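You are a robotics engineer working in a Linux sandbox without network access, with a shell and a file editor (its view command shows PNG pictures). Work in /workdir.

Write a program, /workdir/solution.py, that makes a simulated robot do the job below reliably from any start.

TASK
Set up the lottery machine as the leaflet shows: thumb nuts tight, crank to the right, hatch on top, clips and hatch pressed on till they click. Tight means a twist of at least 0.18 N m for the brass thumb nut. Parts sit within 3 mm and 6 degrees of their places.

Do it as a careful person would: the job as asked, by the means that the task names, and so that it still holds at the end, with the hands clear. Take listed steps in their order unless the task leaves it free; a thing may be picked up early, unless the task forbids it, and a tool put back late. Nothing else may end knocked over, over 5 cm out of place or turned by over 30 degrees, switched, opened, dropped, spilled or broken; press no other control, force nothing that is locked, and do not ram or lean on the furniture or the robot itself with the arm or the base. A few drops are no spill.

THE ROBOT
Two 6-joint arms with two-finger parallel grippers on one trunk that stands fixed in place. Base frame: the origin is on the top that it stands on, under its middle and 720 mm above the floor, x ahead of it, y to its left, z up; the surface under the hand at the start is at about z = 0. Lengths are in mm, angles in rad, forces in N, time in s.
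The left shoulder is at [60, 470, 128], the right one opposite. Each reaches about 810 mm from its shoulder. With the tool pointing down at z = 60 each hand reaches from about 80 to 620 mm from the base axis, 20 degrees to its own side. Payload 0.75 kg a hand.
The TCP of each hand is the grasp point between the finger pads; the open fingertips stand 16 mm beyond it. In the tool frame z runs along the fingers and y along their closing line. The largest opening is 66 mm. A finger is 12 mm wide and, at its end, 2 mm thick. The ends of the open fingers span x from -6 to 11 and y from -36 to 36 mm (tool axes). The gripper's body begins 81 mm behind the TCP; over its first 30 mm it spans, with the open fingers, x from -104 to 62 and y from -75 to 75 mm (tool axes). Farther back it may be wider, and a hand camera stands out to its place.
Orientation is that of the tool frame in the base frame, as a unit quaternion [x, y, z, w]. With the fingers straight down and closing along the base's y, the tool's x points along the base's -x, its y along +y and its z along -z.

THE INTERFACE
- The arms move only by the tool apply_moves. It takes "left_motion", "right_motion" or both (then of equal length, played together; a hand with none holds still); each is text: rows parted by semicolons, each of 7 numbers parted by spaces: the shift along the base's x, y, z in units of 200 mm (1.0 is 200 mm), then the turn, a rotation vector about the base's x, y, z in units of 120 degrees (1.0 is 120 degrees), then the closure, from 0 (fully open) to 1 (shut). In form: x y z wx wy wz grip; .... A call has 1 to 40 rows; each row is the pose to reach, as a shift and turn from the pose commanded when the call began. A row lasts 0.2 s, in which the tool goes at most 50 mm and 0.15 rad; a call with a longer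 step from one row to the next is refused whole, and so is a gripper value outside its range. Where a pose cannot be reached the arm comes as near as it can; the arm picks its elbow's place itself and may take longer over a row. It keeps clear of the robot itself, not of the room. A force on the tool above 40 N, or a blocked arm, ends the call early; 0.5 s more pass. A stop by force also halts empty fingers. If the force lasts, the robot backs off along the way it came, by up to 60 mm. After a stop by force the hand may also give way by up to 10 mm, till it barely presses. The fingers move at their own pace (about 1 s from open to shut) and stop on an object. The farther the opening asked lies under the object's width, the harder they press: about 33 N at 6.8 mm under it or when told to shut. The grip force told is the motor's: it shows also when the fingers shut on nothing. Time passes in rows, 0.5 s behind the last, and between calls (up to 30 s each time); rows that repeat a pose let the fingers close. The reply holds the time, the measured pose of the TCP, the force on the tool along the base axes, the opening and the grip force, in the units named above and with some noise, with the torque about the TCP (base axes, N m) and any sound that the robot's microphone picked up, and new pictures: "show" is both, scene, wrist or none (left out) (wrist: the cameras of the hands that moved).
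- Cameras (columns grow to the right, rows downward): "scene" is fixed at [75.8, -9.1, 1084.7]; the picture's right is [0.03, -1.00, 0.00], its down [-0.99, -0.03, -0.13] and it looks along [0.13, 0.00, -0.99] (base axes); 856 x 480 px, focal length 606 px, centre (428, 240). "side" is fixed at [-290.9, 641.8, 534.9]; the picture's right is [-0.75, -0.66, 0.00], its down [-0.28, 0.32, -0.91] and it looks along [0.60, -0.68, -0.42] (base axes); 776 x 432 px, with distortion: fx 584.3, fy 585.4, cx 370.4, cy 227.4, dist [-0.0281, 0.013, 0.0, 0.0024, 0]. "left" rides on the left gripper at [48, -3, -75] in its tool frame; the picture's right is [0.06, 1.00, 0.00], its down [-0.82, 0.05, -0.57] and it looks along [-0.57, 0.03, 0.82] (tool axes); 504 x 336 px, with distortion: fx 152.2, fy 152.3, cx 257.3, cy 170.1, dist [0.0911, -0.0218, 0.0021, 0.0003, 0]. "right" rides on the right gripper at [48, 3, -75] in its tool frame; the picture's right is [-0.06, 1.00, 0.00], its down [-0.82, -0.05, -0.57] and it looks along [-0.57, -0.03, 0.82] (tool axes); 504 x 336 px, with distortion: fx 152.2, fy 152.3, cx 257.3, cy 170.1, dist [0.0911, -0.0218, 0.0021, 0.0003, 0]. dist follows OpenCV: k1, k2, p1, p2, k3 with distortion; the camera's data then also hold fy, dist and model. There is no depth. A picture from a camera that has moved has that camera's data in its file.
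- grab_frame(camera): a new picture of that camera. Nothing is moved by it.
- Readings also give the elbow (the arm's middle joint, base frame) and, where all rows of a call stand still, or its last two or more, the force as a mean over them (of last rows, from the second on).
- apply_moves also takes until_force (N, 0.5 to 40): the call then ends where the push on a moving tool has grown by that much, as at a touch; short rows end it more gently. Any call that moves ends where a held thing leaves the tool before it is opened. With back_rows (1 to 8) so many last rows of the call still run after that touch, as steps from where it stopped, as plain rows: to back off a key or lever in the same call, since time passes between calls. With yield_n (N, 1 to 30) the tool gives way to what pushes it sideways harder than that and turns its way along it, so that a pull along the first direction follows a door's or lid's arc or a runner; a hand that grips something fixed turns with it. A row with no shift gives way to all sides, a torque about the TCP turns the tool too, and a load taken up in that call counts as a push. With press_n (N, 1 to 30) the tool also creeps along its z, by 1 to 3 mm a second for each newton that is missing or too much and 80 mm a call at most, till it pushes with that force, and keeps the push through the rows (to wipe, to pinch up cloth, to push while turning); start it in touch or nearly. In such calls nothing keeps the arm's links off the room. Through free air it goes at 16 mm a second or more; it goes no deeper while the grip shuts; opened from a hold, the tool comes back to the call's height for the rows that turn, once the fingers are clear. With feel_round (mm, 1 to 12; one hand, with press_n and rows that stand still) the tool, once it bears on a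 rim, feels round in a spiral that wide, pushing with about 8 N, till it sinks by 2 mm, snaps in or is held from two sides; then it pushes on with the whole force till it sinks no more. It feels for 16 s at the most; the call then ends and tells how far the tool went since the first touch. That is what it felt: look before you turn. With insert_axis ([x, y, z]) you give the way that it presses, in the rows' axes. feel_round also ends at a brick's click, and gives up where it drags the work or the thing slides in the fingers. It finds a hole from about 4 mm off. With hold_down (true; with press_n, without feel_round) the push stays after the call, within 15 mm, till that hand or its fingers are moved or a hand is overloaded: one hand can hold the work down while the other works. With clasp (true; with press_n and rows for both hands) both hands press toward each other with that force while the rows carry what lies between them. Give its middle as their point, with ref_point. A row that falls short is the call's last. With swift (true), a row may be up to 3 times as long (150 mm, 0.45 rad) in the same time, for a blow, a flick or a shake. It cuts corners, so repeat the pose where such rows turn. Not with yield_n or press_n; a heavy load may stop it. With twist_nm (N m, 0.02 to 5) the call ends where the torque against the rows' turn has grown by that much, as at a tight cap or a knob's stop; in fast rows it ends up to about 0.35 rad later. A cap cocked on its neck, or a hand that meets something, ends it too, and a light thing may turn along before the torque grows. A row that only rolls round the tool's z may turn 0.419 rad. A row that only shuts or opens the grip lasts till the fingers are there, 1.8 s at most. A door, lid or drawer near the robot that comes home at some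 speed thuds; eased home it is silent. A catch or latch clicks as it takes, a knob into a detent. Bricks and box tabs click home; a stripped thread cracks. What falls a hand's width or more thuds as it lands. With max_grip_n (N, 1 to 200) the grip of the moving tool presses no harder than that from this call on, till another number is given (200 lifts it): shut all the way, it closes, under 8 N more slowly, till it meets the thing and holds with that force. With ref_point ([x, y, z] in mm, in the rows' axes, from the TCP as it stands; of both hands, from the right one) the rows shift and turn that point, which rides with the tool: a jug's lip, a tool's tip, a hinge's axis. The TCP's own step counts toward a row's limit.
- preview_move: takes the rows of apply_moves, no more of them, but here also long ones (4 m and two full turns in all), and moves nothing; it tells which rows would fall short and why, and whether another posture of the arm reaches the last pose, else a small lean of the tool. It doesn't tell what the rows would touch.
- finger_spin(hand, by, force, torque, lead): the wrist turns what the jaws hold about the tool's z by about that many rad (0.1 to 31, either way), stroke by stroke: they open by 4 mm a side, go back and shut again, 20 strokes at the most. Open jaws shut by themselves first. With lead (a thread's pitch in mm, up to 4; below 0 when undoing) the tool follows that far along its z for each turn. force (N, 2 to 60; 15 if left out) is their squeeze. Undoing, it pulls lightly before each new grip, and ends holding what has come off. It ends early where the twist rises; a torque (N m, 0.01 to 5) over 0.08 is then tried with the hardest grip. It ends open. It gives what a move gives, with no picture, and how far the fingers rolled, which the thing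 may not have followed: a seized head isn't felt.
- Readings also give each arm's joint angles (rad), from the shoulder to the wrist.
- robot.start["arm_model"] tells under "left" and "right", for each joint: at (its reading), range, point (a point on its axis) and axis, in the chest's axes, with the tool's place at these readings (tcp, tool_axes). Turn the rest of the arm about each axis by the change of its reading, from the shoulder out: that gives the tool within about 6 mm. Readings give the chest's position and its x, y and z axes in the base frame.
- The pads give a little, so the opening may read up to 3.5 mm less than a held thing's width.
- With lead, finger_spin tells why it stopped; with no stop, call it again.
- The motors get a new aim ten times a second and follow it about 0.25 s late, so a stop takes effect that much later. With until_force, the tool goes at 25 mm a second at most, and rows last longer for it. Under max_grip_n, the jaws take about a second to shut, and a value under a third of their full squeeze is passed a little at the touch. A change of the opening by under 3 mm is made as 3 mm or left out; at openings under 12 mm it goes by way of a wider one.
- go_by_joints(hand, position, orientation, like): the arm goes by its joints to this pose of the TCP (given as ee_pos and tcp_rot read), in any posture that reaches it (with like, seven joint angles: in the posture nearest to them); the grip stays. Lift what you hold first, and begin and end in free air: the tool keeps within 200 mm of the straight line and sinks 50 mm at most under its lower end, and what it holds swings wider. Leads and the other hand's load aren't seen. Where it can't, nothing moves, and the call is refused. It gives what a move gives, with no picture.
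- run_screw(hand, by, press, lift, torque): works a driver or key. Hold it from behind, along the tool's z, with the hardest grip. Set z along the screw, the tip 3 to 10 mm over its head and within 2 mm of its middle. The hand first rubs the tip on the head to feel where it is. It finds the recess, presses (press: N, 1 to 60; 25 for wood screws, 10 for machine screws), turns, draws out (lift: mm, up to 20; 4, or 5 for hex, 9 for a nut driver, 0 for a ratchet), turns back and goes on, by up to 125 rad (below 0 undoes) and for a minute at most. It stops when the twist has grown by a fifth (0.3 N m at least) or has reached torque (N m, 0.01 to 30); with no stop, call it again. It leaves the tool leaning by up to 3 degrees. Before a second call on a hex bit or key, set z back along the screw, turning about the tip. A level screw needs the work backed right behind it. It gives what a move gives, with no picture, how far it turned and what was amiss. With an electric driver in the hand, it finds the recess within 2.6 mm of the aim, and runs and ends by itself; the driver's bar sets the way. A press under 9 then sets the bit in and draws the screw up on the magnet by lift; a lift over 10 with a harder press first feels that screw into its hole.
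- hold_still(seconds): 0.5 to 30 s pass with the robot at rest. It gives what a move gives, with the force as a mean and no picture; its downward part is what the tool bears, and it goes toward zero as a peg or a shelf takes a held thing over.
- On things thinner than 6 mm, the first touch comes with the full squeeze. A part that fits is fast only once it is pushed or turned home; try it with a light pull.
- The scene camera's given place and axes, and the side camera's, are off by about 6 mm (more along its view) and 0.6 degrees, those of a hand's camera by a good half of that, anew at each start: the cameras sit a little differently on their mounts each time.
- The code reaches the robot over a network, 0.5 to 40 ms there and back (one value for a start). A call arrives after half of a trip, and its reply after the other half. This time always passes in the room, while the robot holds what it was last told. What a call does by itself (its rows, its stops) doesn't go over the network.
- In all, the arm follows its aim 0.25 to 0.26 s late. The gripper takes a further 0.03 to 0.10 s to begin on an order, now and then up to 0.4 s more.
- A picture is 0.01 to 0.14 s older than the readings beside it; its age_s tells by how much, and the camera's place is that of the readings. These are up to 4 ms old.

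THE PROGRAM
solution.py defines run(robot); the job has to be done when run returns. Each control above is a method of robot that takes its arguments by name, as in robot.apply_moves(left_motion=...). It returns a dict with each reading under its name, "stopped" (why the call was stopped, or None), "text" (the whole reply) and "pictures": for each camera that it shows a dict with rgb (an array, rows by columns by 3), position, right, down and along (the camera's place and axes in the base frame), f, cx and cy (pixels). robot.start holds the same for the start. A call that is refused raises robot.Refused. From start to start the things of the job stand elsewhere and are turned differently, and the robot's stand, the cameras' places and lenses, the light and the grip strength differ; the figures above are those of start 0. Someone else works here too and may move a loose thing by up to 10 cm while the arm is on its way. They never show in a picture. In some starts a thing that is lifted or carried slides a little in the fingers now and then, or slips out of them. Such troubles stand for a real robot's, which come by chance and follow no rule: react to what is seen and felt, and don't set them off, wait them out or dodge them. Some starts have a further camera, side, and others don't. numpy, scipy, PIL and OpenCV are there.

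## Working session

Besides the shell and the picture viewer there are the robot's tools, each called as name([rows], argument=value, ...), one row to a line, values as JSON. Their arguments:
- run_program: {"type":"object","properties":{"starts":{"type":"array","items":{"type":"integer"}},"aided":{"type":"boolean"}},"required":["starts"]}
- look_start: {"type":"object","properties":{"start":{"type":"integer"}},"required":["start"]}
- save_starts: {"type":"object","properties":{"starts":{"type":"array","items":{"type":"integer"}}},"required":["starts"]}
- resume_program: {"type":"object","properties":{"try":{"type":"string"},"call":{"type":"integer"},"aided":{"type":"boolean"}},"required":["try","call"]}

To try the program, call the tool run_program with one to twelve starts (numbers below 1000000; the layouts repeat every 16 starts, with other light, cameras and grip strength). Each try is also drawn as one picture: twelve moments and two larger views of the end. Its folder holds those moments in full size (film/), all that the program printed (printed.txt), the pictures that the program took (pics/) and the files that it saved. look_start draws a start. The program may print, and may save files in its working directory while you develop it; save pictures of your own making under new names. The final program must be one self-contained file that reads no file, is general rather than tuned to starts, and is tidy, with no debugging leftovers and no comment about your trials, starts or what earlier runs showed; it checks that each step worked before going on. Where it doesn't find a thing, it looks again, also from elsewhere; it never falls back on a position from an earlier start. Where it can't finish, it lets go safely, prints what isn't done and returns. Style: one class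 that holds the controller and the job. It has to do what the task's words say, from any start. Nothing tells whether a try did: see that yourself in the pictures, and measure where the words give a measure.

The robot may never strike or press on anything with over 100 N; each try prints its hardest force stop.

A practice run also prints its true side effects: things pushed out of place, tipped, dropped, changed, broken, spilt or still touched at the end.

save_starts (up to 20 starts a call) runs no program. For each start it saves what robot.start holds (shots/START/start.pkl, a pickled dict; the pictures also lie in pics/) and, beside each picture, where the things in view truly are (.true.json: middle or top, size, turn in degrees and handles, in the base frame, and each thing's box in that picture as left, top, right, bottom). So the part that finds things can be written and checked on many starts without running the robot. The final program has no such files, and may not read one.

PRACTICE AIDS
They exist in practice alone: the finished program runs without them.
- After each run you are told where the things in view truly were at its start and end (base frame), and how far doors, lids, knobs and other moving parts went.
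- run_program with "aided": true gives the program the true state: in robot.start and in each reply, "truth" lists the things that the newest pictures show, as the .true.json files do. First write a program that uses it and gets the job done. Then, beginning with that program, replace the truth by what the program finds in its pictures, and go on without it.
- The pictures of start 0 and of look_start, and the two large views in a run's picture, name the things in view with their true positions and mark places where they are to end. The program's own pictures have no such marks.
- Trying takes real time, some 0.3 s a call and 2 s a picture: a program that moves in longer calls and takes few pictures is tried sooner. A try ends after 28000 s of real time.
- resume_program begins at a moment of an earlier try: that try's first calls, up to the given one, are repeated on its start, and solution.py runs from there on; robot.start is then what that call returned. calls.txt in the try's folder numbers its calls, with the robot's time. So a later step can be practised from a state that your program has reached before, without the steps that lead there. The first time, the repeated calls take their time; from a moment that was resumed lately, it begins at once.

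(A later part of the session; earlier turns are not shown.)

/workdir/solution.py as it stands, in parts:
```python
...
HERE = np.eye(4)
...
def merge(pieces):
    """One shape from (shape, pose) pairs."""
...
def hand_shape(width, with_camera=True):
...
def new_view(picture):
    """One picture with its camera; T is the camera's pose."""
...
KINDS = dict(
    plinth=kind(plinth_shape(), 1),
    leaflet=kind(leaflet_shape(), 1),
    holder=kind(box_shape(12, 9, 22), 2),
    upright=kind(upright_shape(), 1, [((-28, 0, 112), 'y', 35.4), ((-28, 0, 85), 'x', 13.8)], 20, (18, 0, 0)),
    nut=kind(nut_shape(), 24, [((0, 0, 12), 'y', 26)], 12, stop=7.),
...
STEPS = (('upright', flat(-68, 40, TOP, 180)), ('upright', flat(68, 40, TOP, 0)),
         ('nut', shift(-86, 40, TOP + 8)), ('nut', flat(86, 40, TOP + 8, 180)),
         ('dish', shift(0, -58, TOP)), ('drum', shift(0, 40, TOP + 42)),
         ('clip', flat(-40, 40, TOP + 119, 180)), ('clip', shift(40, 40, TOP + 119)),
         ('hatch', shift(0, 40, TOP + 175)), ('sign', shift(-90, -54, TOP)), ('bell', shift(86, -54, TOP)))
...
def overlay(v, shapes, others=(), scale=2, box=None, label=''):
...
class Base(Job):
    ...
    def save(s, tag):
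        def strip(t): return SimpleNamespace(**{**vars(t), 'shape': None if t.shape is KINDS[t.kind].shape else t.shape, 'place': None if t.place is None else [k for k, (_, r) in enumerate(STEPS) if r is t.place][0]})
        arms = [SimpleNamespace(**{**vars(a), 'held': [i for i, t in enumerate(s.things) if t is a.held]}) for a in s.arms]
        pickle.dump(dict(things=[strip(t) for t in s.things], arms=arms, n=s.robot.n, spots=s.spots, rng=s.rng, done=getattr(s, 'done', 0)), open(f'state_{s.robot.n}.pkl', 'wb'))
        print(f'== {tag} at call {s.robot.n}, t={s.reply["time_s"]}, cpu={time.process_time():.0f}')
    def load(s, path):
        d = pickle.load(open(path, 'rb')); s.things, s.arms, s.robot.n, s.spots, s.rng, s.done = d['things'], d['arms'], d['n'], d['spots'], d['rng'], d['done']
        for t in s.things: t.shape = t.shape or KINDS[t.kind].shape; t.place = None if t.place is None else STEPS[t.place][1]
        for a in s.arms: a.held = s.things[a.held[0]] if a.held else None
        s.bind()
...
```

```bash
cd /workdir/runs; cat > ../dev/lg <<'EOF'
#!/bin/bash
# lg DIR FROM TO : log between two patterns, without truth lists
sed -n "/$2/,/$3/p" /workdir/runs/$1/log.txt | grep -v '^     roll' | sed -E "s/\[\('.*$//; s/  +/ /g" | cut -c1-150
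EOF
chmod +x ../dev/lg; grep '^==' 031_start68/log.txt | tr '\n' ';'; echo; ../dev/lg 031_start68 'plan clip' 'did not get through' | head -70; echo ------70; ../dev/lg 031_start70 'plan clip' 'SITS NOT clip \[-3.1' | head -120
```

```text
== survey done at call 55, t=235.3, cpu=102;== upright done at call 83, t=322.6, cpu=132;== upright done at call 119, t=385.4, cpu=142;== nut done at call 315, t=706.3, cpu=153;== nut done at call 450, t=957.4, cpu=159;== dish done at call 472, t=1002.3, cpu=165;== drum done at call 561, t=1174.2, cpu=196;== drum done at call 566, t=1197.0, cpu=198;== clip FAILED at call 987, t=2469.6, cpu=499;== hands done at call 989, t=2476.5, cpu=499;
 plan clip [237. 196. 8. 1. -11. 90.] left lean 20 cost 1.5 final 0.5s
 spot 570 clip q 0.40 by [ 2.8 1.9 -0.3 -7.4 6.1 -0.7]
 spot 572 clip q 0.45 by [-0.8 -0. -8. -0. -0. -0.9]
 see 579 clip* score 0.56 n 97 change [ 1.1 0.2 -3.5 -0. 4.3 0. ]
 see 582 clip* score 0.51 n 95 change [-1.1 0.2 3. -0. -2. -0.2]
 see 582 plinth score 0.62 n 81 change [ 0.3 -1.1 -0.1 -0. -0.1 -0.1]
 see 587 clip* score 0.50 n 95 change [-0.3 0.1 0.8 -0.1 0.1 -0. ]
 see 587 plinth score 0.59 n 130 change [-0.3 0. -0.1 -0.1 -0.2 -0.2]
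 see 592 clip* score 0.49 n 95 change [-0. 0.1 0.1 -0.1 -0.1 -0. ]
 see 592 plinth score 0.54 n 115 change [ 0.2 -0. -0.2 -0. -0.3 0.1]
 down 597 [ 0.9 -0.3 -1.2] F [ 2.2 -3. -0.7] w 44.2
 down 598 [ 0.4 0.2 -1.2] F [-2.9 5.5 -3.6] w 44.2
 pressed False steps 10
 down 609 [ 4. -1.4 -4.6] F [-4.5 8.1 -4.6] w 44.2
 see 612 plinth score 0.59 n 146 change [ 1. -0.3 0.5 0.1 0.1 -0.2]
 see 612 clip score 0.48 n 73 change [-0.2 0.8 3.9 -7.2 -1.6 -1.3]
 SITS NOT clip [ 3.8 -0.6 -0.6 -6.8 -2.4 -1. ] 
clip: the clip does not sit in its place
 RECOVER clip 612
 spot 616 clip q 0.56 by [ 38.3 -3.5 -110.8 -1.8 7. 1.1]
 spot 618 clip q 0.00 by [0. 0. 0. 0. 0. 0.]
 spot 620 clip q 0.00 by [0. 0. 0. 0. 0. 0.]
 spot 623 clip q 0.00 by [0. 0. 0. 0. 0. 0.]
 spot 626 clip q 0.00 by [0. 0. 0. 0. 0. 0.]
 spot 629 clip q 0.00 by [0. 0. 0. 0. 0. 0.]
 spot 632 clip q 0.00 by [0. 0. 0. 0. 0. 0.]
 spot 635 clip q 0.00 by [0. 0. 0. 0. 0. 0.]
 spot 638 clip q 0.00 by [0. 0. 0. 0. 0. 0.]
 spot 641 clip q 0.00 by [0. 0. 0. 0. 0. 0.]
 recovered 642 
 call 644 ["left hand would fall short: row 2, 3 (row 2: the arm would meet the robot's body; short by 36.0 mm and 0.0 rad; no clear posture reaches t
 call 645 ["left hand would fall short: row 2, 3 (row 2: the arm would meet the robot's body; short by 22.0 mm and 0.0 rad; no clear posture reaches t
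 call 646 ["left hand would fall short: row 2, 3 (row 2: the arm would meet the robot's body; short by 40.0 mm and 0.0 rad; no clear posture reaches t
 call 647 ["left hand would fall short: row 2, 3 (row 2: the arm would meet the robot's body; short by 41.0 mm and 0.0 rad; no clear posture reaches t
 call 648 ["left hand would fall short: row 3 (row 3: the arm would meet the robot's body; short by 36.0 mm and 0.0 rad; no clear posture reaches the 
 call 649 ["left hand would fall short: row 3 (row 3: the arm would meet the robot's body; short by 40.0 mm and 0.0 rad; no clear posture reaches the 
 call 650 ['left hand would fall short: row 1, 2, 3 (row 1: joint 6 at its end (1 is at the shoulder); short by 30.0 mm and 0.454 rad; no clear postur
 call 651 ['left hand would fall short: row 1, 2, 3 (row 1: joint 6 at its end (1 is at the shoulder); short by 31.0 mm and 0.454 rad; no clear postur
 call 652 ["left hand would fall short: row 2, 3 (row 2: the arm would meet the robot's body; short by 34.0 mm and 0.0 rad; no clear posture reaches t
 call 653 ["left hand would fall short: row 3 (row 3: the arm would meet the robot's body; short by 45.0 mm and 0.0 rad; no clear posture reaches the 
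 call 654 ["left hand would fall short: row 3 (row 3: the arm would meet the robot's body; short by 45.0 mm and 0.0 rad; no clear posture reaches the 
 call 655 ["left hand would fall short: row 2, 3 (row 2: the arm would meet the robot's body; short by 39.0 mm and 0.0 rad; no clear posture reaches t
 call 656 ["left hand would fall short: row 2, 3 (row 2: the arm would meet the robot's body; short by 33.0 mm and 0.0 rad; no clear posture reaches t
 plan clip [150. 568. 0. 0. 0. 98.] left lean 15 cost 4.0 STOPOVER [372. 133. 9. 0. 0. 180.] 1.2s
 call 658 ["left hand out of reach, approached as far as the arm can: row 4 (row 4: the arm would meet the robot's body; short by 12.0 mm and 0.122 ra
clip: the left hand did not get through
 plan clip [150. 568. 0. 0. 0. 98.] left lean 15 cost 4.0 STOPOVER [372. 134. 10. 0. 0. 180.] 1.1s
 call 705 ["left hand out of reach, approached as far as the arm can: row 3 (row 3: the arm would meet the robot's body; short by 4.0 mm and 0.035 rad
clip: the left hand did not get through
 plan clip [150. 568. 0. 0. 0. 98.] left lean 15 cost 4.0 STOPOVER [ 372. 134. 10. -0. -0. -100.] 1.1s
 call 752 ["left hand out of reach, approached as far as the arm can: row 3 (row 3: the arm would meet the robot's body; short by 5.0 mm and 0.052 rad
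clip: the left hand did not get through
 plan clip [150. 568. 0. 0. 0. 98.] left lean 15 cost 4.0 STOPOVER [ 372. 133. 9. -0. -0. -100.] 1.1s
 call 799 ["left hand out of reach, approached as far as the arm can: row 4 (row 4: the arm would meet the robot's body; short by 12.0 mm and 0.105 ra
clip: the left hand did not get through
 plan clip [150. 568. 0. 0. 0. 98.] left lean 15 cost 4.0 STOPOVER [372. 134. 10. 0. 0. 180.] 0.9s
 call 846 ["left hand out of reach, approached as far as the arm can: row 3 (row 3: the arm would meet the robot's body; short by 3.0 mm and 0.035 rad
clip: the left hand did not get through
 plan clip [150. 568. 0. 0. 0. 98.] left lean 15 cost 4.0 STOPOVER [ 372. 133. 9. 0. -0. -120.] 1.0s
 call 893 ["left hand out of reach, approached as far as the arm can: row 4 (row 4: the arm would meet the robot's body; short by 12.0 mm and 0.105 ra
clip: the left hand did not get through
 plan clip [150. 568. 0. 0. 0. 98.] left lean 15 cost 4.0 STOPOVER [ 372. 133. 9. -0. -0. -100.] 1.1s
 call 940 ["left hand out of reach, approached as far as the arm can: row 3 (row 3: the arm would meet the robot's body; short by 4.0 mm and 0.052 rad
clip: the left hand did not get through
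 plan clip [150. 568. 0. 0. 0. 98.] left lean 15 cost 4.0 STOPOVER [ 372. 134. 10. -0. -0. -100.] 1.1s
 call 987 ["left hand out of reach, approached as far as the arm can: row 3 (row 3: the arm would meet the robot's body; short by 3.0 mm and 0.035 rad
clip: the left hand did not get through
------70
 plan clip [ 220. -482. 0. 0. -0. 79.] right lean 40 cost 2.2 STOPOVER [ 273. -386. 9. -0. -0. 140.] 0.9s
 spot 506 clip q 0.42 by [ 2.5 -1.5 8.1 -0. 0. 0.1]
 see 512 clip* score 0.54 n 85 change [ 0.4 -0.1 -0.8 -0.1 3.8 0.2]
 see 514 clip* score 0.71 n 55 change [ 1.1 0.1 -2.6 -0. 0.7 0.1]
 call 524 ['every row is in reach: ']
 plan clip [ 273. -386. 12. 0. -0. 140.] right lean 10 cost 1.2 final 0.5s
 spot 526 clip q 0.61 by [ 0.1 0.3 -5. -2.9 0.8 0.3]
 see 531 clip* score 0.52 n 95 change [ 0.3 -0.3 -0.9 0.2 -6.9 -0.3]
 see 534 clip* score 0.55 n 88 change [-0.8 -0.3 1.1 0.1 3.2 -0. ]
 see 534 plinth score 0.63 n 105 change [-0.5 0.5 -0. 0. -0. 0. ]
 see 539 clip* score 0.50 n 78 change [-3.5 0.1 4.5 -0. -2.7 0. ]
 see 539 plinth score 0.47 n 38 change [0.1 0.4 0. 0. 0. 0.1]
 see 544 clip* score 0.62 n 84 change [-1.2 0. 1.9 -0.1 2.2 0.2]
 see 544 plinth score 0.71 n 49 change [-0. -0.1 0. 0. 0. 0. ]
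 see 546 clip* score 0.51 n 87 change [-2. 0. 3.2 -0.1 -2.9 0.2]
 see 546 plinth score 0.46 n 38 change [-0.2 0.2 0.1 0. 0. -0. ]
 see 551 clip* score 0.55 n 83 change [ 0.8 -0.1 -0.6 0.2 -0.1 -0.2]
 see 551 plinth score 0.77 n 51 change [ 0.4 -0.4 -0.2 0. -0. -0.4]
 down 553 [ 0.7 0.1 -0. ] F [-1.3 -2.3 -2.9] w 44.2
 down 554 [ 1. 0.2 -2.3] F [1. 1.8 0.8] w 44.2
 pressed False steps 10
 down 565 [ 1.9 1.7 -8.2] F [-0.6 -0.8 -4.8] w 44.2
 see 568 plinth score 0.68 n 149 change [-0.5 -0.1 -0. 0. 0. 0.2]
 see 568 clip score 0.58 n 69 change [-1.1 -0.5 9.5 1.8 -7.1 -1. ]
 SITS NOT clip [ 1. 1.1 1.3 2.5 -6.3 -0.9] 
clip: the clip does not sit in its place
 RECOVER clip 568
 spot 572 clip q 0.00 by [0. 0. 0. 0. 0. 0.]
 spot 574 clip q 0.43 by [ -81.5 210.9 -142.2 -6.6 -1.6 -2.5]
 spot 574 clip q 0.42 by [ -24.8 -257.6 -2.3 89.7 -3.8 -43.8]
 spot 577 clip q 0.00 by [0. 0. 0. 0. 0. 0.]
 spot 580 clip q 0.00 by [0. 0. 0. 0. 0. 0.]
 spot 583 clip q 0.00 by [0. 0. 0. 0. 0. 0.]
 spot 586 clip q 0.57 by [ 230.6 -304.7 10.5 -85.4 33.9 34.5]
 recovered 587 
 spot 588 clip q 0.00 by [0. 0. 0. 0. 0. 0.]
 spot 588 clip q 0.00 by [0. 0. 0. 0. 0. 0.]
 plan clip [239. 92. 8. -0. 0. 90.] left lean 40 cost 3.3 final 0.5s
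 spot 590 clip q 0.64 by [ 0.6 0.3 0.2 -4.1 0.6 -0.8]
 see 597 clip* score 0.52 n 118 change [-0.1 0.5 -0.1 -0.2 -0.5 0.1]
 see 599 clip* score 0.51 n 120 change [-0.4 0. -0. -0.2 3.4 0.3]
 see 599 plinth score 0.52 n 163 change [-0.9 -0.4 0.5 -0.1 0. -0.1]
 see 604 clip* score 0.52 n 120 change [-0.2 -0.1 -0.1 -0.1 3.1 0.1]
 see 604 plinth score 0.48 n 148 change [0.1 0.4 0. 0.1 0. 0. ]
 see 609 clip* score 0.54 n 124 change [ 0. -0. -0.2 0. 0.9 0. ]
 see 609 plinth score 0.45 n 122 change [-0.1 0.1 0.1 0.1 0. 0.1]
 see 614 clip* score 0.55 n 124 change [ 0.1 -0. -0.2 0. 0.2 0.1]
 see 614 plinth score 0.46 n 120 change [ 0.1 -0.2 0.1 0. -0. -0. ]
 see 619 clip* score 0.51 n 122 change [-0.3 0.1 0.4 0.2 1.8 -0.3]
 see 619 plinth score 0.43 n 117 change [-0.1 0. 0. 0.1 0. 0. ]
 call 624 ['heard: snap']
 down 624 [-2.5 -1.5 17.3] F [ 1.5 -0.8 16.4] w 44.0
 down 625 [-3.7 -2. 17.3] F [ 2.6 -0.5 17.3] w 44.0
 pressed True steps 0
 down 626 [-3.6 -2. 17.4] F [-5.3 5.9 13.3] w 44.0
 see 629 plinth score 0.69 n 320 change [ 0.9 0. -0. 0. -0.1 0.3]
 see 629 clip score 0.46 n 104 change [-0.4 -0.1 0.9 -1.2 0.6 -0.3]
 SITS NOT clip [-3.1 -1.9 18.2 0.5 1.3 0.1] 
 plan clip [240. 97. -0. -0. -0. 81.] right lean 20 cost 1.0 final 0.6s
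 spot 634 clip q 0.00 by [0. 0. 0. 0. 0. 0.]
clip: the clip is not where it was
 RECOVER clip 634
 spot 639 clip q 0.00 by [0. 0. 0. 0. 0. 0.]
 spot 641 clip q 0.00 by [0. 0. 0. 0. 0. 0.]
 spot 643 clip q 0.00 by [0. 0. 0. 0. 0. 0.]
 spot 646 clip q 0.00 by [0. 0. 0. 0. 0. 0.]
 spot 649 clip q 0.00 by [0. 0. 0. 0. 0. 0.]
 spot 652 clip q 0.00 by [0. 0. 0. 0. 0. 0.]
 spot 655 clip q 0.00 by [0. 0. 0. 0. 0. 0.]
 spot 658 clip q 0.00 by [0. 0. 0. 0. 0. 0.]
 spot 661 clip q 0.00 by [0. 0. 0. 0. 0. 0.]
 spot 665 clip q 0.00 by [0. 0. 0. 0. 0. 0.]
 recovered 666 
 spot 667 clip q 0.00 by [0. 0. 0. 0. 0. 0.]
 plan clip [240. 97. -0. -0. -0. 81.] right lean 20 cost 1.0 final 0.6s
 spot 670 clip q 0.00 by [0. 0. 0. 0. 0. 0.]
clip: the clip is not where it was
 RECOVER clip 670
 spot 675 clip q 0.00 by [0. 0. 0. 0. 0. 0.]
 spot 677 clip q 0.00 by [0. 0. 0. 0. 0. 0.]
 spot 679 clip q 0.00 by [0. 0. 0. 0. 0. 0.]
 spot 682 clip q 0.00 by [0. 0. 0. 0. 0. 0.]
 spot 685 clip q 0.00 by [0. 0. 0. 0. 0. 0.]
 spot 688 clip q 0.00 by [0. 0. 0. 0. 0. 0.]
 spot 691 clip q 0.00 by [0. 0. 0. 0. 0. 0.]
 spot 694 clip q 0.00 by [0. 0. 0. 0. 0. 0.]
 spot 697 clip q 0.00 by [0. 0. 0. 0. 0. 0.]
 spot 700 clip q 0.00 by [0. 0. 0. 0. 0. 0.]
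 recovered 701 
 spot 702 clip q 0.00 by [0. 0. 0. 0. 0. 0.]
 plan clip [240. 97. -0. -0. -0. 81.] right lean 20 cost 1.0 final 0.6s
 spot 704 clip q 0.00 by [0. 0. 0. 0. 0. 0.]
clip: the clip is not where it was
 RECOVER clip 704
 spot 709 clip q 0.00 by [0. 0. 0. 0. 0. 0.]
 spot 711 clip q 0.00 by [0. 0. 0. 0. 0. 0.]
 spot 713 clip q 0.00 by [0. 0. 0. 0. 0. 0.]
 spot 716 clip q 0.00 by [0. 0. 0. 0. 0. 0.]
 spot 719 clip q 0.00 by [0. 0. 0. 0. 0. 0.]
 spot 722 clip q 0.00 by [0. 0. 0. 0. 0. 0.]
 spot 725 clip q 0.00 by [0. 0. 0. 0. 0. 0.]
 spot 728 clip q 0.00 by [0. 0. 0. 0. 0. 0.]
 spot 731 clip q 0.00 by [0. 0. 0. 0. 0. 0.]
 spot 734 clip q 0.00 by [0. 0. 0. 0. 0. 0.]
 recovered 735 
 spot 736 clip q 0.00 by [0. 0. 0. 0. 0. 0.]
 plan clip [240. 97. -0. -0. -0. 81.] right lean 20 cost 1.0 final 0.6s
 spot 738 clip q 0.00 by [0. 0. 0. 0. 0. 0.]
clip: the clip is not where it was
 RECOVER clip 738
 spot 742 clip q 0.00 by [0. 0. 0. 0. 0. 0.]
 spot 744 clip q 0.00 by [0. 0. 0. 0. 0. 0.]
 spot 746 clip q 0.00 by [0. 0. 0. 0. 0. 0.]
 spot 749 clip q 0.00 by [0. 0. 0. 0. 0. 0.]
 spot 752 clip q 0.00 by [0. 0. 0. 0. 0. 0.]
 spot 755 clip q 0.00 by [0. 0. 0. 0. 0. 0.]
 spot 758 clip q 0.00 by [0. 0. 0. 0. 0. 0.]
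 spot 761 clip q 0.00 by [0. 0. 0. 0. 0. 0.]
 spot 764 clip q 0.00 by [0. 0. 0. 0. 0. 0.]
 spot 767 clip q 0.00 by [0. 0. 0. 0. 0. 0.]
```

```bash
cd /workdir; cat > dev/vw.py <<'EOF'
"""vw.py run out cols scale crop(x0,y0,x1,y1|-) overlay(0/1) calls... : wrist looks, upside down"""
import sys; sys.path[:0]=['/workdir','/workdir/dev']
from solution import *
from builtins import print
run,out,cols,scale,crop,ov=sys.argv[1:7]; cols=int(cols); scale=float(scale)
box=None if crop=='-' else tuple(map(int,crop.split(',')))
ims=[]
for c in sys.argv[7:]:
    r=run
    if ':' in c: r,c=c.split(':')
    d=pickle.load(open(f'/workdir/runs/{r}/v_{int(c):04d}.pkl','rb')); v=new_view(d['picture']); v.T=d['T']
    hand=[(hand_shape(round(d['width']),False),d['tool'])]
    shapes=[]
    if ov=='1':
        if d['held']: shapes.append((KINDS[d['held'][0]].shape,d['tool']@d['held'][1]))
        P=[T for k,T in d['things'] if k=='plinth'][0]
        if not any(k=='upright' for k,T in d['things']): shapes.append((merge([(KINDS['plinth'].shape,HERE)]+[(KINDS['upright'].shape,rel) for _,rel in STEPS[:2]]),P))
        shapes+=[(KINDS[k].shape,T) for k,T in d['things'] if k=='drum']
    ims.append(overlay(v,shapes,hand,scale,box,label=f'{r[-2:]}:{c}'))
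w,h=ims[0].size; M=Image.new('RGB',(w*cols,h*-(-len(ims)//cols)))
for k,im in enumerate(ims): M.paste(im,(k%cols*w,k//cols*h))
M.save(out)
EOF
cd tmp; python3 ../dev/vw.py 031_start68 m.png 3 1.9 130,70,390,300 0 572 579 592 612 031_start70:531 031_start70:539 031_start70:551 031_start70:568 031_start70:619
```

```text
(no output)
```

View /workdir/tmp/m.png

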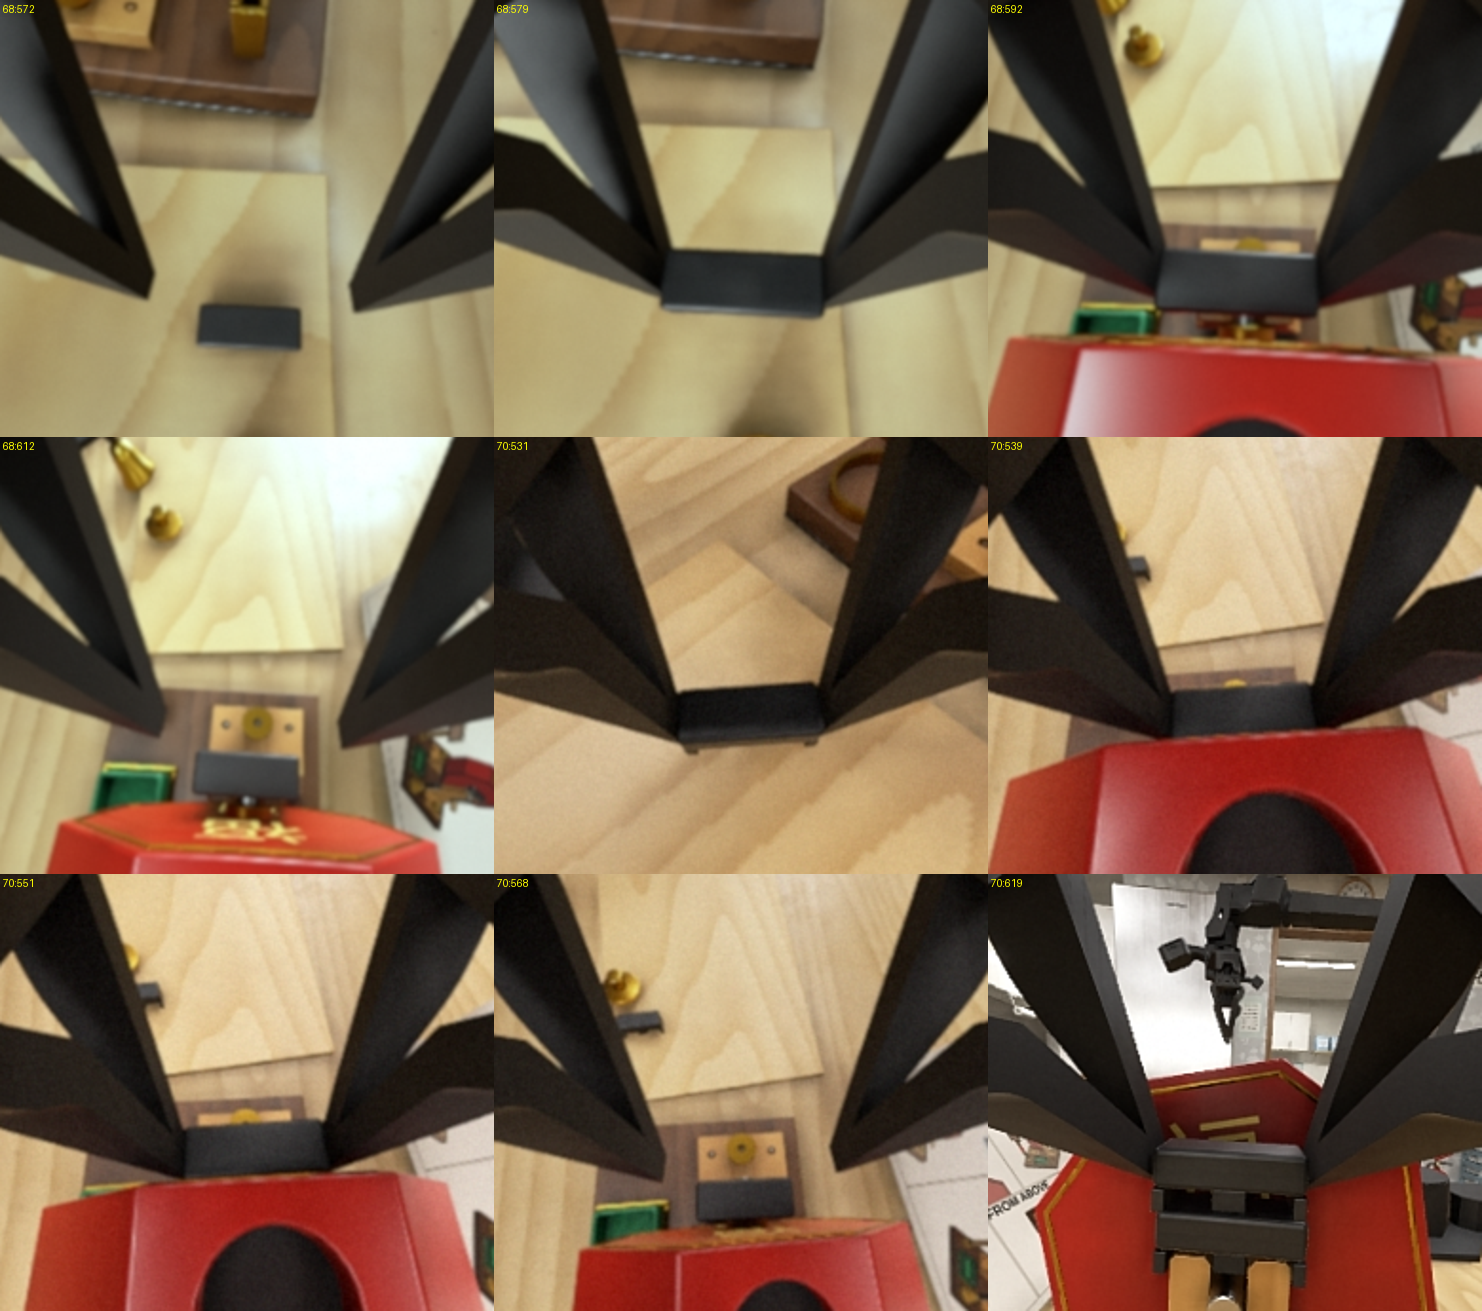

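```bash
cd /workdir/runs; echo ---68; sed -n '1,/== survey/p' 031_start68/log.txt | grep -v 'q 0.00' | cut -c1-120; echo ---70; ../dev/lg 031_start70 '== survey' 'upright done' | grep -v 'q 0.00 by .0. 0. 0.' | head -40; echo ---77; ../dev/lg 031_start77 'plan clip \[ 203' 'recovered' | head -30; echo ---65;  ../dev/lg 031_start65 'plan sign' 'sign done' | head -70
```

```text
---68
   spot 3 plinth q 0.50 [283. -44.   0.  -0.  -0. -93.]
   spot 3 leaflet q 0.50 [542. -35.  -0.  -0.  -0. -91.]
   spot 3 drum q 0.53 [358. 336.  -0.   0.   0. -90.]
   spot 3 dish q 0.59 [ 279. -268.   -0.   -0.   -0.   93.]
   spot 3 hatch q 0.55 [232. 265.   8.   0.  -0.  -0.]
   spot 3 nut q 0.59 [236. 136.   8.   0.  -0.  -0.]
   spot 3 nut q 0.57 [ 182. -277.   -0.   -0.   -0.    0.]
   spot 3 bell q 0.49 [193. 349.  15.  14. -13. -87.]
   spot 3 upright q 0.38 [372. 153.   0.   0.  -0.  90.]
   spot 3 upright q 0.36 [ 366. -262.   -0.    0.    0.  -91.]
   spot 3 sign q 0.53 [ 370. -383.    0.   -0.   -0.   90.]
   spot 3 clip q 0.64 [ 20. 635.   8.   3. -12.  22.]
   spot 3 clip q 0.62 [237. 196.   8.   1. -11.  90.]
calibrated left True [-0.3 -0.5 -0.1 -2.4  1.9  0.2] [ 4.9 22.9 -0.9]
calibrated right True [-0.6  0.1  0.2 -0.7 -0.6 -1.5] [-17.3  21.2  -0.5]
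== survey done at call 55, t=235.3, cpu=102
---70
== survey done at call 36, t=128.7, cpu=41
 plan upright [378. 50. 0. 0. -0. 90.] right lean 20 cost 0.8 final 0.5s
upright: the upright is not where it was
 RECOVER upright 39
 recovered 43 
 plan upright [378. 50. 0. 0. -0. 90.] right lean 20 cost 0.8 final 0.5s
upright: the upright is not where it was
 RECOVER upright 46
 recovered 50 
 plan upright [378. 50. 0. 0. -0. 90.] right lean 20 cost 0.8 final 0.4s
upright: the upright is not where it was
 RECOVER upright 53
 recovered 57 
 plan upright [378. 50. 0. 0. -0. 90.] right lean 20 cost 0.8 final 0.4s
upright: the upright is not where it was
 RECOVER upright 60
 recovered 64 
 plan upright [378. 50. 0. 0. -0. 90.] right lean 20 cost 0.8 final 0.4s
upright: the upright is not where it was
 RECOVER upright 67
 recovered 71 
 plan upright [378. 50. 0. 0. -0. 90.] right lean 20 cost 0.8 final 0.3s
upright: the upright is not where it was
 RECOVER upright 74
 recovered 78 
 plan upright [378. 50. 0. 0. -0. 90.] right lean 20 cost 0.8 final 0.3s
upright: the upright is not where it was
 RECOVER upright 81
 recovered 85 
 plan upright [378. 50. 0. 0. -0. 90.] right lean 20 cost 0.8 final 0.3s
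 spot 88 upright q 0.32 by [-2.9 1.7 8. -0.2 0.1 0.5]
 see 93 upright* score 0.49 n 178 change [-0.3 0.3 0. -0.1 -0.1 0. ]
 see 95 upright* score 0.72 n 178 change [ 0.3 -0.1 -0.8 -0.1 -0. 0.1]
 see 95 plinth score 0.70 n 268 change [-0.2 -0.8 0.2 -0. -0.2 -0.1]
 see 100 upright* score 0.72 n 177 change [ 0.1 -0.1 -0.2 -0.1 -0. 0. ]
 see 100 plinth score 0.72 n 283 change [ 0.2 -0.2 0.1 -0. -0.2 0.1]
 down 105 [ 0.6 0.5 14.3] F [2.5 2.8 0.1] w 35.4
 down 106 [0.4 0.5 7.4] F [-0.6 0.5 -1.4] w 35.4
 down 107 [ 0.9 -1. 1.2] F [-0.3 0.8 -1.1] w 35.4
 down 108 [ 1.5 -0.9 1.4] F [3.7 3. 5.2] w 35.4
---77
 plan clip [ 203. -384. 8. -0. 0. 90.] right lean 20 cost 0.8 STOPOVER [ 241. 122. 7. 0. 0. -120.] 1.1s
 spot 427 clip q 0.64 by [-1.4 0.2 -0.1 0. 0. 0.2]
 see 434 clip* score 0.69 n 77 change [-1.6 0.1 2.8 0. 0.9 -0.2]
 see 437 clip* score 0.69 n 81 change [-0.7 -0.1 0.6 -0. 3.6 0.1]
 plan clip [ 240. 122. 17. 0. 0. -120.] left lean 20 cost 0.9 final 0.6s
 spot 450 clip q 0.64 by [ 1.5 57.6 -9.6 -0.4 -1.4 -149.4]
 spot 453 clip q 0.61 by [ 0.9 -0.2 0.5 1.3 0.1 0.2]
 see 458 clip* score 0.63 n 110 change [ 0. -0.5 -0. 0.1 -0.8 0. ]
 see 461 clip* score 0.57 n 110 change [ 0.7 -0.1 -0.5 -0. -2.6 0. ]
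 see 461 plinth score 0.65 n 287 change [-0.5 0.2 0.2 0.2 0.1 0.1]
 see 466 clip* score 0.51 n 110 change [-0. 0. -0. -0. -0.6 -0. ]
 see 466 plinth score 0.68 n 298 change [ 0.6 -0.5 0.2 0.1 -0.1 -0.2]
 down 471 [-0.9 -0.4 0.3] F [ 3.4 -5.5 3.6] w 43.9
 down 472 [-1.4 -0.5 0.1] F [ 7. -10. 7.6] w 43.9
 call 477 ['heard: snap']
 pressed True steps 5
 down 478 [-0.3 0. -1.5] F [ 0.1 -1.1 1.5] w 44.1
 see 481 plinth score 0.72 n 323 change [-0.3 0.6 -0.1 0.1 -0. 0.1]
 see 481 clip score 0.58 n 124 change [ 1.2 0.1 0.1 -0.2 -3.2 0.3]
 SITS clip [-1.4 -0. -1.4 0.1 3.3 0.2] 
== clip done at call 481, t=986.4, cpu=75
 call 483 ['right hand would fall short: row 1, 2, 3 (row 1: joint 6 at its end (1 is at the shoulder); short by 103.0 mm and 0.925 rad; another postu
 plan clip [ 47. -645. 8. -19. -2. 166.] right lean 20 cost 1.1 final 0.6s
 spot 487 clip q 0.00 by [0. 0. 0. 0. 0. 0.]
clip: the clip is not where it was
 RECOVER clip 487
 spot 494 clip q 0.00 by [0. 0. 0. 0. 0. 0.]
 spot 497 clip q 0.00 by [0. 0. 0. 0. 0. 0.]
 spot 500 clip q 0.00 by [0. 0. 0. 0. 0. 0.]
 spot 503 clip q 0.00 by [0. 0. 0. 0. 0. 0.]
---65
 plan sign [ 390. -397. 0. -0. -0. 91.] right lean 20 cost 1.4 final 0.3s
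 spot 654 sign q 0.31 by [-2.3 2.8 7.9 -0. -0.1 -0.8]
 spot 656 sign q 0.33 by [-0.2 -0.2 -0.1 0. 0.2 -0.3]
 see 661 sign* score 0.46 n 108 change [-0.3 0.3 0.1 0.1 -0.1 0.1]
 see 663 sign* score 0.50 n 110 change [-0. 0.1 -0.1 -0.2 -0.2 0. ]
 see 663 plinth score 0.68 n 242 change [ 0.6 -0. -0. -0.2 0.3 -0.1]
 see 668 sign* score 0.51 n 109 change [-0. -0.1 0.2 0.2 0.2 -0.1]
 see 668 plinth score 0.68 n 245 change [-0.4 -0.2 0. -0.2 0.4 0. ]
 see 673 sign* score 0.52 n 109 change [-0.1 0.1 0.4 -0.3 0.1 0.2]
 see 673 plinth score 0.68 n 255 change [ 0.1 0.5 -0. -0.2 0.3 0. ]
 see 678 sign* score 0.50 n 108 change [ 0. -0.1 -0.2 0.3 -0.1 -0. ]
 see 678 plinth score 0.68 n 248 change [ 0.3 -0.9 -0.3 -0.2 0.3 -0.1]
 down 683 [ 0.4 -0.4 17.2] F [-0.2 -0.9 -3.1] w 7.0
 down 684 [ 0.3 -0.2 10.9] F [-0.3 1. -2.1] w 7.0
 down 685 [ 1.2 -0.6 3.9] F [-1.3 -2.8 -1.7] w 7.0
 down 686 [-1.5 1.5 0.5] F [1.7 4.3 3.9] w 7.0
 see 689 plinth score 0.65 n 229 change [-0.3 0.6 -0.3 -0.2 0.3 -0. ]
 see 689 sign score 0.58 n 90 change [-0.5 0.5 -9.8 0.3 2.3 0.1]
 SITS NOT sign [-1. 1.1 -9.3 0. -1.9 0.1] 
sign: the sign does not sit in its place
 RECOVER sign 689
 spot 693 sign q 0.43 by [-3.7 -3.2 17. 1.6 -0.1 0.1]
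 recovered 693 
 plan sign [236. 24. 30. 0. 0. 92.] left lean 20 cost 1.5 final 0.4s
 spot 696 sign q 0.41 by [ 1.5 3. -0.1 0. -0.2 0.1]
 see 703 sign* score 0.61 n 95 change [ 0.5 -0.1 2.7 -0.4 -1.1 0.5]
 see 705 sign* score 0.66 n 95 change [-0.4 0.1 1.6 0.1 0.2 0.2]
 see 705 plinth score 0.56 n 531 change [-0.1 -0.3 0.5 0.3 0. 0.2]
 see 710 sign* score 0.68 n 94 change [-0.1 0. 0.3 -0. -0.2 0.1]
 see 710 plinth score 0.55 n 513 change [ 0.2 0.1 0.6 0.3 0. -0. ]
 see 715 sign* score 0.66 n 95 change [-0. 0. 0.2 -0. 0.1 0. ]
 see 715 plinth score 0.56 n 521 change [-0.5 -0.3 0.3 0.3 0. 0. ]
 see 720 sign* score 0.69 n 94 change [ 0. -0. 0. -0.3 -0.1 0.1]
 see 720 plinth score 0.53 n 516 change [ 0.2 0.2 0.5 0.3 0.1 -0.1]
 down 725 [ 0.5 0.6 19.3] F [-2.3 6.8 -4.9] w 7.0
 down 726 [ 0.4 0.4 11.9] F [-1.5 3.2 -3.6] w 7.0
 down 727 [1.5 0.7 2.9] F [ 4.9 -9.7 2.3] w 7.0
 down 728 [2.5 0.5 3.1] F [-2.5 6.3 -1.1] w 7.0
 see 730 sign* score 0.70 n 96 change [-0.1 0. 0.2 -0.1 0.7 0. ]
 see 730 plinth score 0.53 n 516 change [-0.1 0.5 0.4 0.3 0.1 0.2]
 see 733 sign* score 0.69 n 96 change [-0. 0. 0.2 0.1 0.1 0. ]
 see 733 plinth score 0.54 n 528 change [-0. -0.2 0.3 0.3 0.1 -0. ]
 down 734 [ 0.2 0.2 19.2] F [-2.1 3.6 -3.3] w 7.0
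 down 735 [-0. 0.7 11. ] F [-0.7 1.4 -1. ] w 7.0
 down 736 [0.5 0.4 3.8] F [ 3.3 -7.3 0.8] w 7.0
 down 737 [2.7 1.2 3. ] F [ 2.8 -5.3 5.6] w 7.0
 see 739 sign* score 0.68 n 97 change [0. 0. 0.1 0.2 0.9 0. ]
 see 739 plinth score 0.54 n 516 change [-0.2 -0.1 0.5 0.4 0.1 -0.1]
 see 743 sign* score 0.66 n 97 change [-0. 0. 0.3 0.1 0.1 -0.1]
 see 743 plinth score 0.51 n 533 change [ 0.2 -0.1 0.4 0.3 0.1 -0.1]
 down 748 [ 0.5 0.2 17.9] F [ 1.1 -1.8 0.2] w 7.0
 down 749 [ 0.1 0.4 10.7] F [-1.9 5.2 -2.4] w 7.0
 down 750 [0.8 0.1 3.4] F [ 0.8 -1.7 0.3] w 7.0
 down 751 [4.4 0.8 2.4] F [-0.1 0.9 1. ] w 7.0
 see 754 plinth score 0.51 n 527 change [0.2 0.2 0.6 0.4 0.1 0. ]
 see 754 sign score 0.81 n 92 change [-0.7 -0.2 2.8 -0.1 -2. 0.2]
 SITS NOT sign [ 3.6 0.6 5.2 0.2 -2.9 0.2] 
sign: the sign does not sit in its place
 RECOVER sign 754
 recovered 758 
 plan sign [239. 20. 27. -2. -3. -88.] right lean 20 cost 3.9 final 0.4s
 spot 762 sign q 0.42 by [ 1.6 -1.2 -5.4 2.9 0.5 -1.3]
 spot 764 sign q 0.35 by [-0.7 -0.2 0.6 0.3 -0.8 0.9]
 see 769 sign* score 0.50 n 111 change [-0.1 0.2 -0.6 -0.2 -0.2 0.1]
 see 771 sign* score 0.50 n 110 change [ 0. 0. -0.1 -0.1 0. 0.2]
 see 771 plinth score 0.67 n 247 change [-0. 0. 0. -0.2 0.3 0.1]
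 see 776 sign* score 0.50 n 110 change [ 0.1 -0. -0.1 0.1 -0.2 -0.1]
 see 776 plinth score 0.67 n 246 change [ 0.3 -0.3 -0.2 -0.2 0.4 -0.1]
 see 781 sign* score 0.50 n 110 change [-0. -0.1 -0.2 0.4 0. -0.1]
 see 781 plinth score 0.67 n 247 change [ 0.4 -0.1 -0.2 -0.1 0.3 0. ]
```

```bash
cd /workdir/runs; for s in 65 66 67 69 71 72 78; do grep END 031_start$s/log.txt | cut -c1-330; done; echo ---67; grep -B12 -A8 'call 478 stopped' 031_start67/log.txt | sed -E "s/\[\('.*$//; s/  +/ /g" | cut -c1-150;  echo ---79; ../dev/lg 031_start79 'plan nut' 'nut done' | grep -v '^ nut\|see.* nut s\|see.*plinth' | head -64
```

```text
END upright[-68  39  85] y-180 t0 upright[67 40 85] y0 t0 drum[ 20  40 134] y0 t2 dish[ -1 -58  33] y0 t0 sign[-91 -54  92] y0 t0 bell[ 86 -55  69] y-33 t0 nut[-86  40  39] y-44 t0 clip[ 39  40 150] y0 t0 nut[85 39 39] y141 t0 clip[-40  39 150] y-1 t0 hatch[ -1  42 210] y-175 t2
END upright[-67  40  85] y-180 t0 upright[68 40 85] y0 t0 drum[ 22  41 134] y0 t2 dish[  0 -58  33] y0 t0 sign[-90 -53  92] y0 t0 bell[ 88 -55  69] y90 t0 nut[-85  40  38] y-53 t0 clip[-39  40 150] y-180 t0 nut[87 39 38] y-41 t0 clip[ 40  40 150] y-180 t0 hatch[  1  43 210] y-175 t2
END upright[-68  40  85] y-180 t0 upright[67 41 85] y0 t0 drum[ 20  41 134] y0 t1 dish[  1 -57  33] y0 t0 sign[-90 -53  92] y0 t0 bell[ 88 -53  69] y-121 t0 nut[-86  40  38] y-52 t0 clip[-40  40 150] y-179 t0 nut[85 40 39] y71 t0 clip[ 39  40 150] y179 t0 hatch[ -1  42 210] y-159 t1
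END upright[-67  40  84] y-180 t0 upright[68 39 85] y0 t0 drum[ 21  40 134] y0 t2 dish[  0 -59  33] y0 t0 sign[-90 -54  92] y0 t0 bell[ 87 -55  69] y163 t0 nut[-86  40  38] y-54 t0 clip[-39  40 150] y-180 t0 nut[86 39 38] y176 t0 clip[ 40  39 150] y179 t0 hatch[ -1  43 210] y-63 t2
END upright[-67  40  85] y-180 t0 upright[68 40 84] y0 t0 drum[ 22  40 134] y-1 t1 dish[ -1 -58  33] y0 t0 sign[-90 -54  92] y0 t0 bell[ 87 -56  69] y33 t0 nut[-85  40  39] y-39 t0 clip[-39  41 150] y-180 t0 nut[86 39 38] y-9 t0 clip[ 40  39 150] y-180 t0 hatch[  1  42 210] y133 t1
END upright[-67  40  84] y-180 t0 upright[68 39 84] y0 t0 drum[ 21  40 134] y0 t2 dish[ -1 -58  33] y0 t0 sign[-90 -53  92] y-1 t0 bell[ 87 -55  69] y116 t0 nut[-86  41  38] y-55 t0 clip[-39  40 150] y179 t0 nut[86 40 38] y35 t0 clip[ 40  39 150] y-180 t0 hatch[  0  43 210] y-176 t2
END upright[67 40 84] y0 t0 upright[-67  41  85] y-179 t0 drum[ 21  41 134] y0 t2 dish[  0 -58  33] y0 t0 sign[-89 -54  92] y0 t0 bell[ 86 -52  69] y-70 t0 nut[86 41 38] y-143 t0 clip[ 39  40 150] y0 t0 nut[-86  40  39] y-128 t0 clip[-39  41 150] y1 t0 hatch[  0  44 210] y-151 t2
---67
 roll 465 2.20 twist 0.11 [-1.1 -1.4 -0.1] w 24.1 25.4
 roll 466 2.20 twist 0.16 [-1.2 -1.3 -0.1] w 24.1 24.6
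 roll 467 2.20 twist 0.15 [-1.2 -1.3 -0.2] w 24.1 24.8
 roll 468 2.20 twist 0.10 [-1.3 -1.2 -0.2] w 24.1 24.8
 roll 469 2.20 twist 0.11 [-1.4 -1.1 -0.2] w 24.1 24.7
 roll 470 2.20 twist 0.10 [-1.5 -1.1 -0.2] w 24.1 24.4
 roll 471 2.20 twist 0.09 [-1.6 -1.1 -0.1] w 24.1 24.7
 roll 472 -1 twist -0.16 [-1.6 -1. -0.1] w 34.3 0.0
 not tight running 0.18
 see 474 plinth score 0.67 n 324 change [ 0.2 -0.1 -0.5 -0. -0.3 0. ]
 see 474 nut score 0.57 n 76 change [ 0.1 0. -0.2 0.1 0. -0. ]
 nut 477 up 0.3 miss 0.8 [([284.0, -156.0, 39.0], -8.0)]
 call 478 stopped: stopped in row 8 (right hand): the force on the tool passed its limit at 40 N (the readings are from after the stop); the commanded
 call 478 ['stopped in row 8 (right hand): the force on the tool passed its limit at 40 N (the readings are from after the stop); the commanded pose i
 roll 478 0 twist inf [ 1.1 -0.7 0.2] w 25.9 23.6
 see 480 plinth score 0.68 n 254 change [-0.6 0.3 -0.1 -0.1 -0.1 0. ]
 see 480 nut score 0.51 n 77 change [-0.1 -0.1 0. -0.2 0.3 -0. ]
 nut 482 up 0.3 miss 1.0 [([285.0, -155.0, 39.0], -16.0)]
 roll 484 2.20 twist 0.09 [0.1 0.1 0.2] w 24.1 25.3
 roll 485 2.20 twist 0.10 [0. 0.1 0.2] w 24.1 25.1
 roll 486 2.20 twist 0.12 [-0. 0.1 0.2] w 24.1 25.0
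---79
 plan nut [240. 30. -0. 0. -0. 0.] right lean 0 cost 2.5 final 0.2s
 spot 84 nut q 0.51 by [-1.1 1.4 8.2 0. 0. -0. ]
 spot 86 nut q 0.58 by [ 0.3 -0.5 -0.1 -0. 0. 0. ]
 spot 89 nut q 0.57 by [-0.6 0.1 0.2 -0. 0. -0. ]
 see 96 nut* score 0.75 n 66 change [ 0.5 -0.1 -1.5 0.1 -0.1 0. ]
 see 99 nut* score 0.57 n 65 change [-0.2 -0.1 0.1 0. 0.5 -0. ]
 see 103 nut* score 0.53 n 65 change [-0. 0. 0.2 0. -0.1 -0. ]
 down 107 [-0.9 0.1 11.9] F [-0.3 0.3 8.2] w 25.8
 see 109 nut* score 0.54 n 65 change [ 0. 0. -0.1 0. -0.1 -0. ]
 see 114 nut* score 0.57 n 66 change [-0. 0. 0.2 0. 0. -0. ]
 down 119 [-1.1 -0.2 11.9] F [-1.7 -1.6 7.2] w 25.8
 see 121 nut* score 0.50 n 66 change [ 0. 0. -0.2 -0. -0.2 -0. ]
 see 126 nut* score 0.57 n 65 change [ 0. -0.1 0.1 -0. 0.4 0. ]
 down 127 [-0.4 -0.2 11.9] F [-3.4 -4.8 5.8] w 25.8
 see 129 nut* score 0.53 n 65 change [ 0. -0. -0.1 -0. -0. 0. ]
 see 134 nut* score 0.54 n 65 change [-0. 0. 0. 0. -0. -0.]
 down 136 [-1.3 1.8 12.4] F [1.2 3.8 9.4] w 25.8
 see 138 nut* score 0.51 n 67 change [ 0. 0. -0.1 -0. 0. -0. ]
 see 141 nut* score 0.55 n 66 change [-0.1 -0. 0.1 0. -0.1 0. ]
 down 146 [-3.6 0.4 11.1] F [-0.6 -0.1 4.5] w 25.6
 see 148 nut* score 0.49 n 65 change [-0.1 0. -0.3 0. -8.4 0. ]
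 down 153 [-7.6 2. 21.6] F [-2.9 1.5 18.4] w 25.6
 see 155 nut* score 0.54 n 65 change [-0.2 -0. 0.2 0. -0.5 0. ]
 see 160 nut* score 0.56 n 64 change [-0. -0. 0.1 0. -0.2 0. ]
 see 165 nut* score 0.59 n 64 change [ 0. -0. -0. 0. -0.2 0. ]
 see 170 nut* score 0.54 n 64 change [-0.1 0. 0.1 0. -0. 0. ]
 see 175 nut* score 0.56 n 64 change [ 0. -0. -0.1 0. 0.2 0. ]
 call 180 stopped: stopped in row 8 (right hand): the force on the tool passed its limit at 44 N (the readings are from after the stop); the commanded
 call 180 ['stopped in row 8 (right hand): the force on the tool passed its limit at 44 N (the readings are from after the stop); the commanded pose i
nut: the right hand was stopped
 RECOVER nut 180
 see 185 nut* score 0.62 n 59 change [ 0.2 -0.1 -0.2 -0. -0.2 -0. ]
 see 187 nut* score 0.62 n 59 change [-0.1 0.1 0.1 0. 0.6 0. ]
 recovered 199 
 spot 200 sign q 0.49 by [ 4.2 -5. -8. -0. 0. -0.2]
 plan nut [239. 33. 9. 0. 0. -30.] right lean 0 cost 5.0 final 0.1s
 spot 202 nut q 0.53 by [-0.1 -1.2 -1.1 -0.3 0.1 -0. ]
 spot 204 nut q 0.57 by [ 0.2 -0. -0.1 0. 0. 0. ]
 spot 207 nut q 0.57 by [-0.5 -0.1 0.3 0. 0. 0. ]
 spot 210 nut q 0.57 by [ 0.7 -0. -0.2 -0. -0. -0. ]
 see 217 nut* score 0.69 n 54 change [ 0.1 -0.4 -1.6 -0. -0.3 -0. ]
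 see 219 nut* score 0.60 n 54 change [ 0.1 -0. -0.3 -0. 0.1 -0. ]
 see 224 nut* score 0.56 n 54 change [-0. -0. 0. -0. 0. -0.]
 down 227 [-0.1 0.1 11.7] F [-3.5 -5.1 3.9] w 24.3
 see 229 nut* score 0.52 n 54 change [-0.1 -0. 0.1 -0. -0.1 -0. ]
 see 233 nut* score 0.57 n 54 change [-0. 0. 0.1 -0. 0.1 0. ]
 down 234 [ 0.4 1. 11.7] F [1.8 1.5 7.7] w 24.3
 see 236 nut* score 0.53 n 54 change [ 0. -0. -0.1 -0. -0.1 -0. ]
 see 241 nut* score 0.58 n 54 change [-0. -0. 0.1 -0. 0. -0. ]
 down 246 [ 0.3 0.9 12. ] F [-3.9 -4.5 5.6] w 24.3
 see 248 nut* score 0.58 n 54 change [-0. 0. 0. -0. 0. 0.]
 see 253 nut* score 0.57 n 54 change [-0. 0. 0. -0. -0. 0.]
 down 258 [-1.3 1.6 11.8] F [0.3 1.4 6.3] w 24.3
 see 260 nut* score 0.53 n 54 change [ 0. -0. -0.2 -0. -0.2 -0. ]
 see 264 nut* score 0.57 n 54 change [-0. 0. 0.1 -0. 0.1 0. ]
 down 265 [-2.3 0.9 12.2] F [1.3 1. 9.8] w 24.3
 see 267 nut* score 0.60 n 54 change [-0. 0. -0.1 -0. -0.3 0. ]
 see 272 nut* score 0.55 n 54 change [ 0. -0. 0.1 0. 0.1 -0. ]
 down 273 [ 0.4 1.6 12.1] F [2.1 2.8 9. ] w 24.3
 see 275 nut* score 0.53 n 54 change [-0. 0. -0. 0. -0.1 0. ]
 see 278 nut* score 0.56 n 54 change [ 0. 0. -0. -0. 0.1 -0. ]
 down 279 [-1.8 1.2 12.2] F [-2.4 -4.4 5.9] w 24.3
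nut: the nut does not go in
 RECOVER nut 280
```

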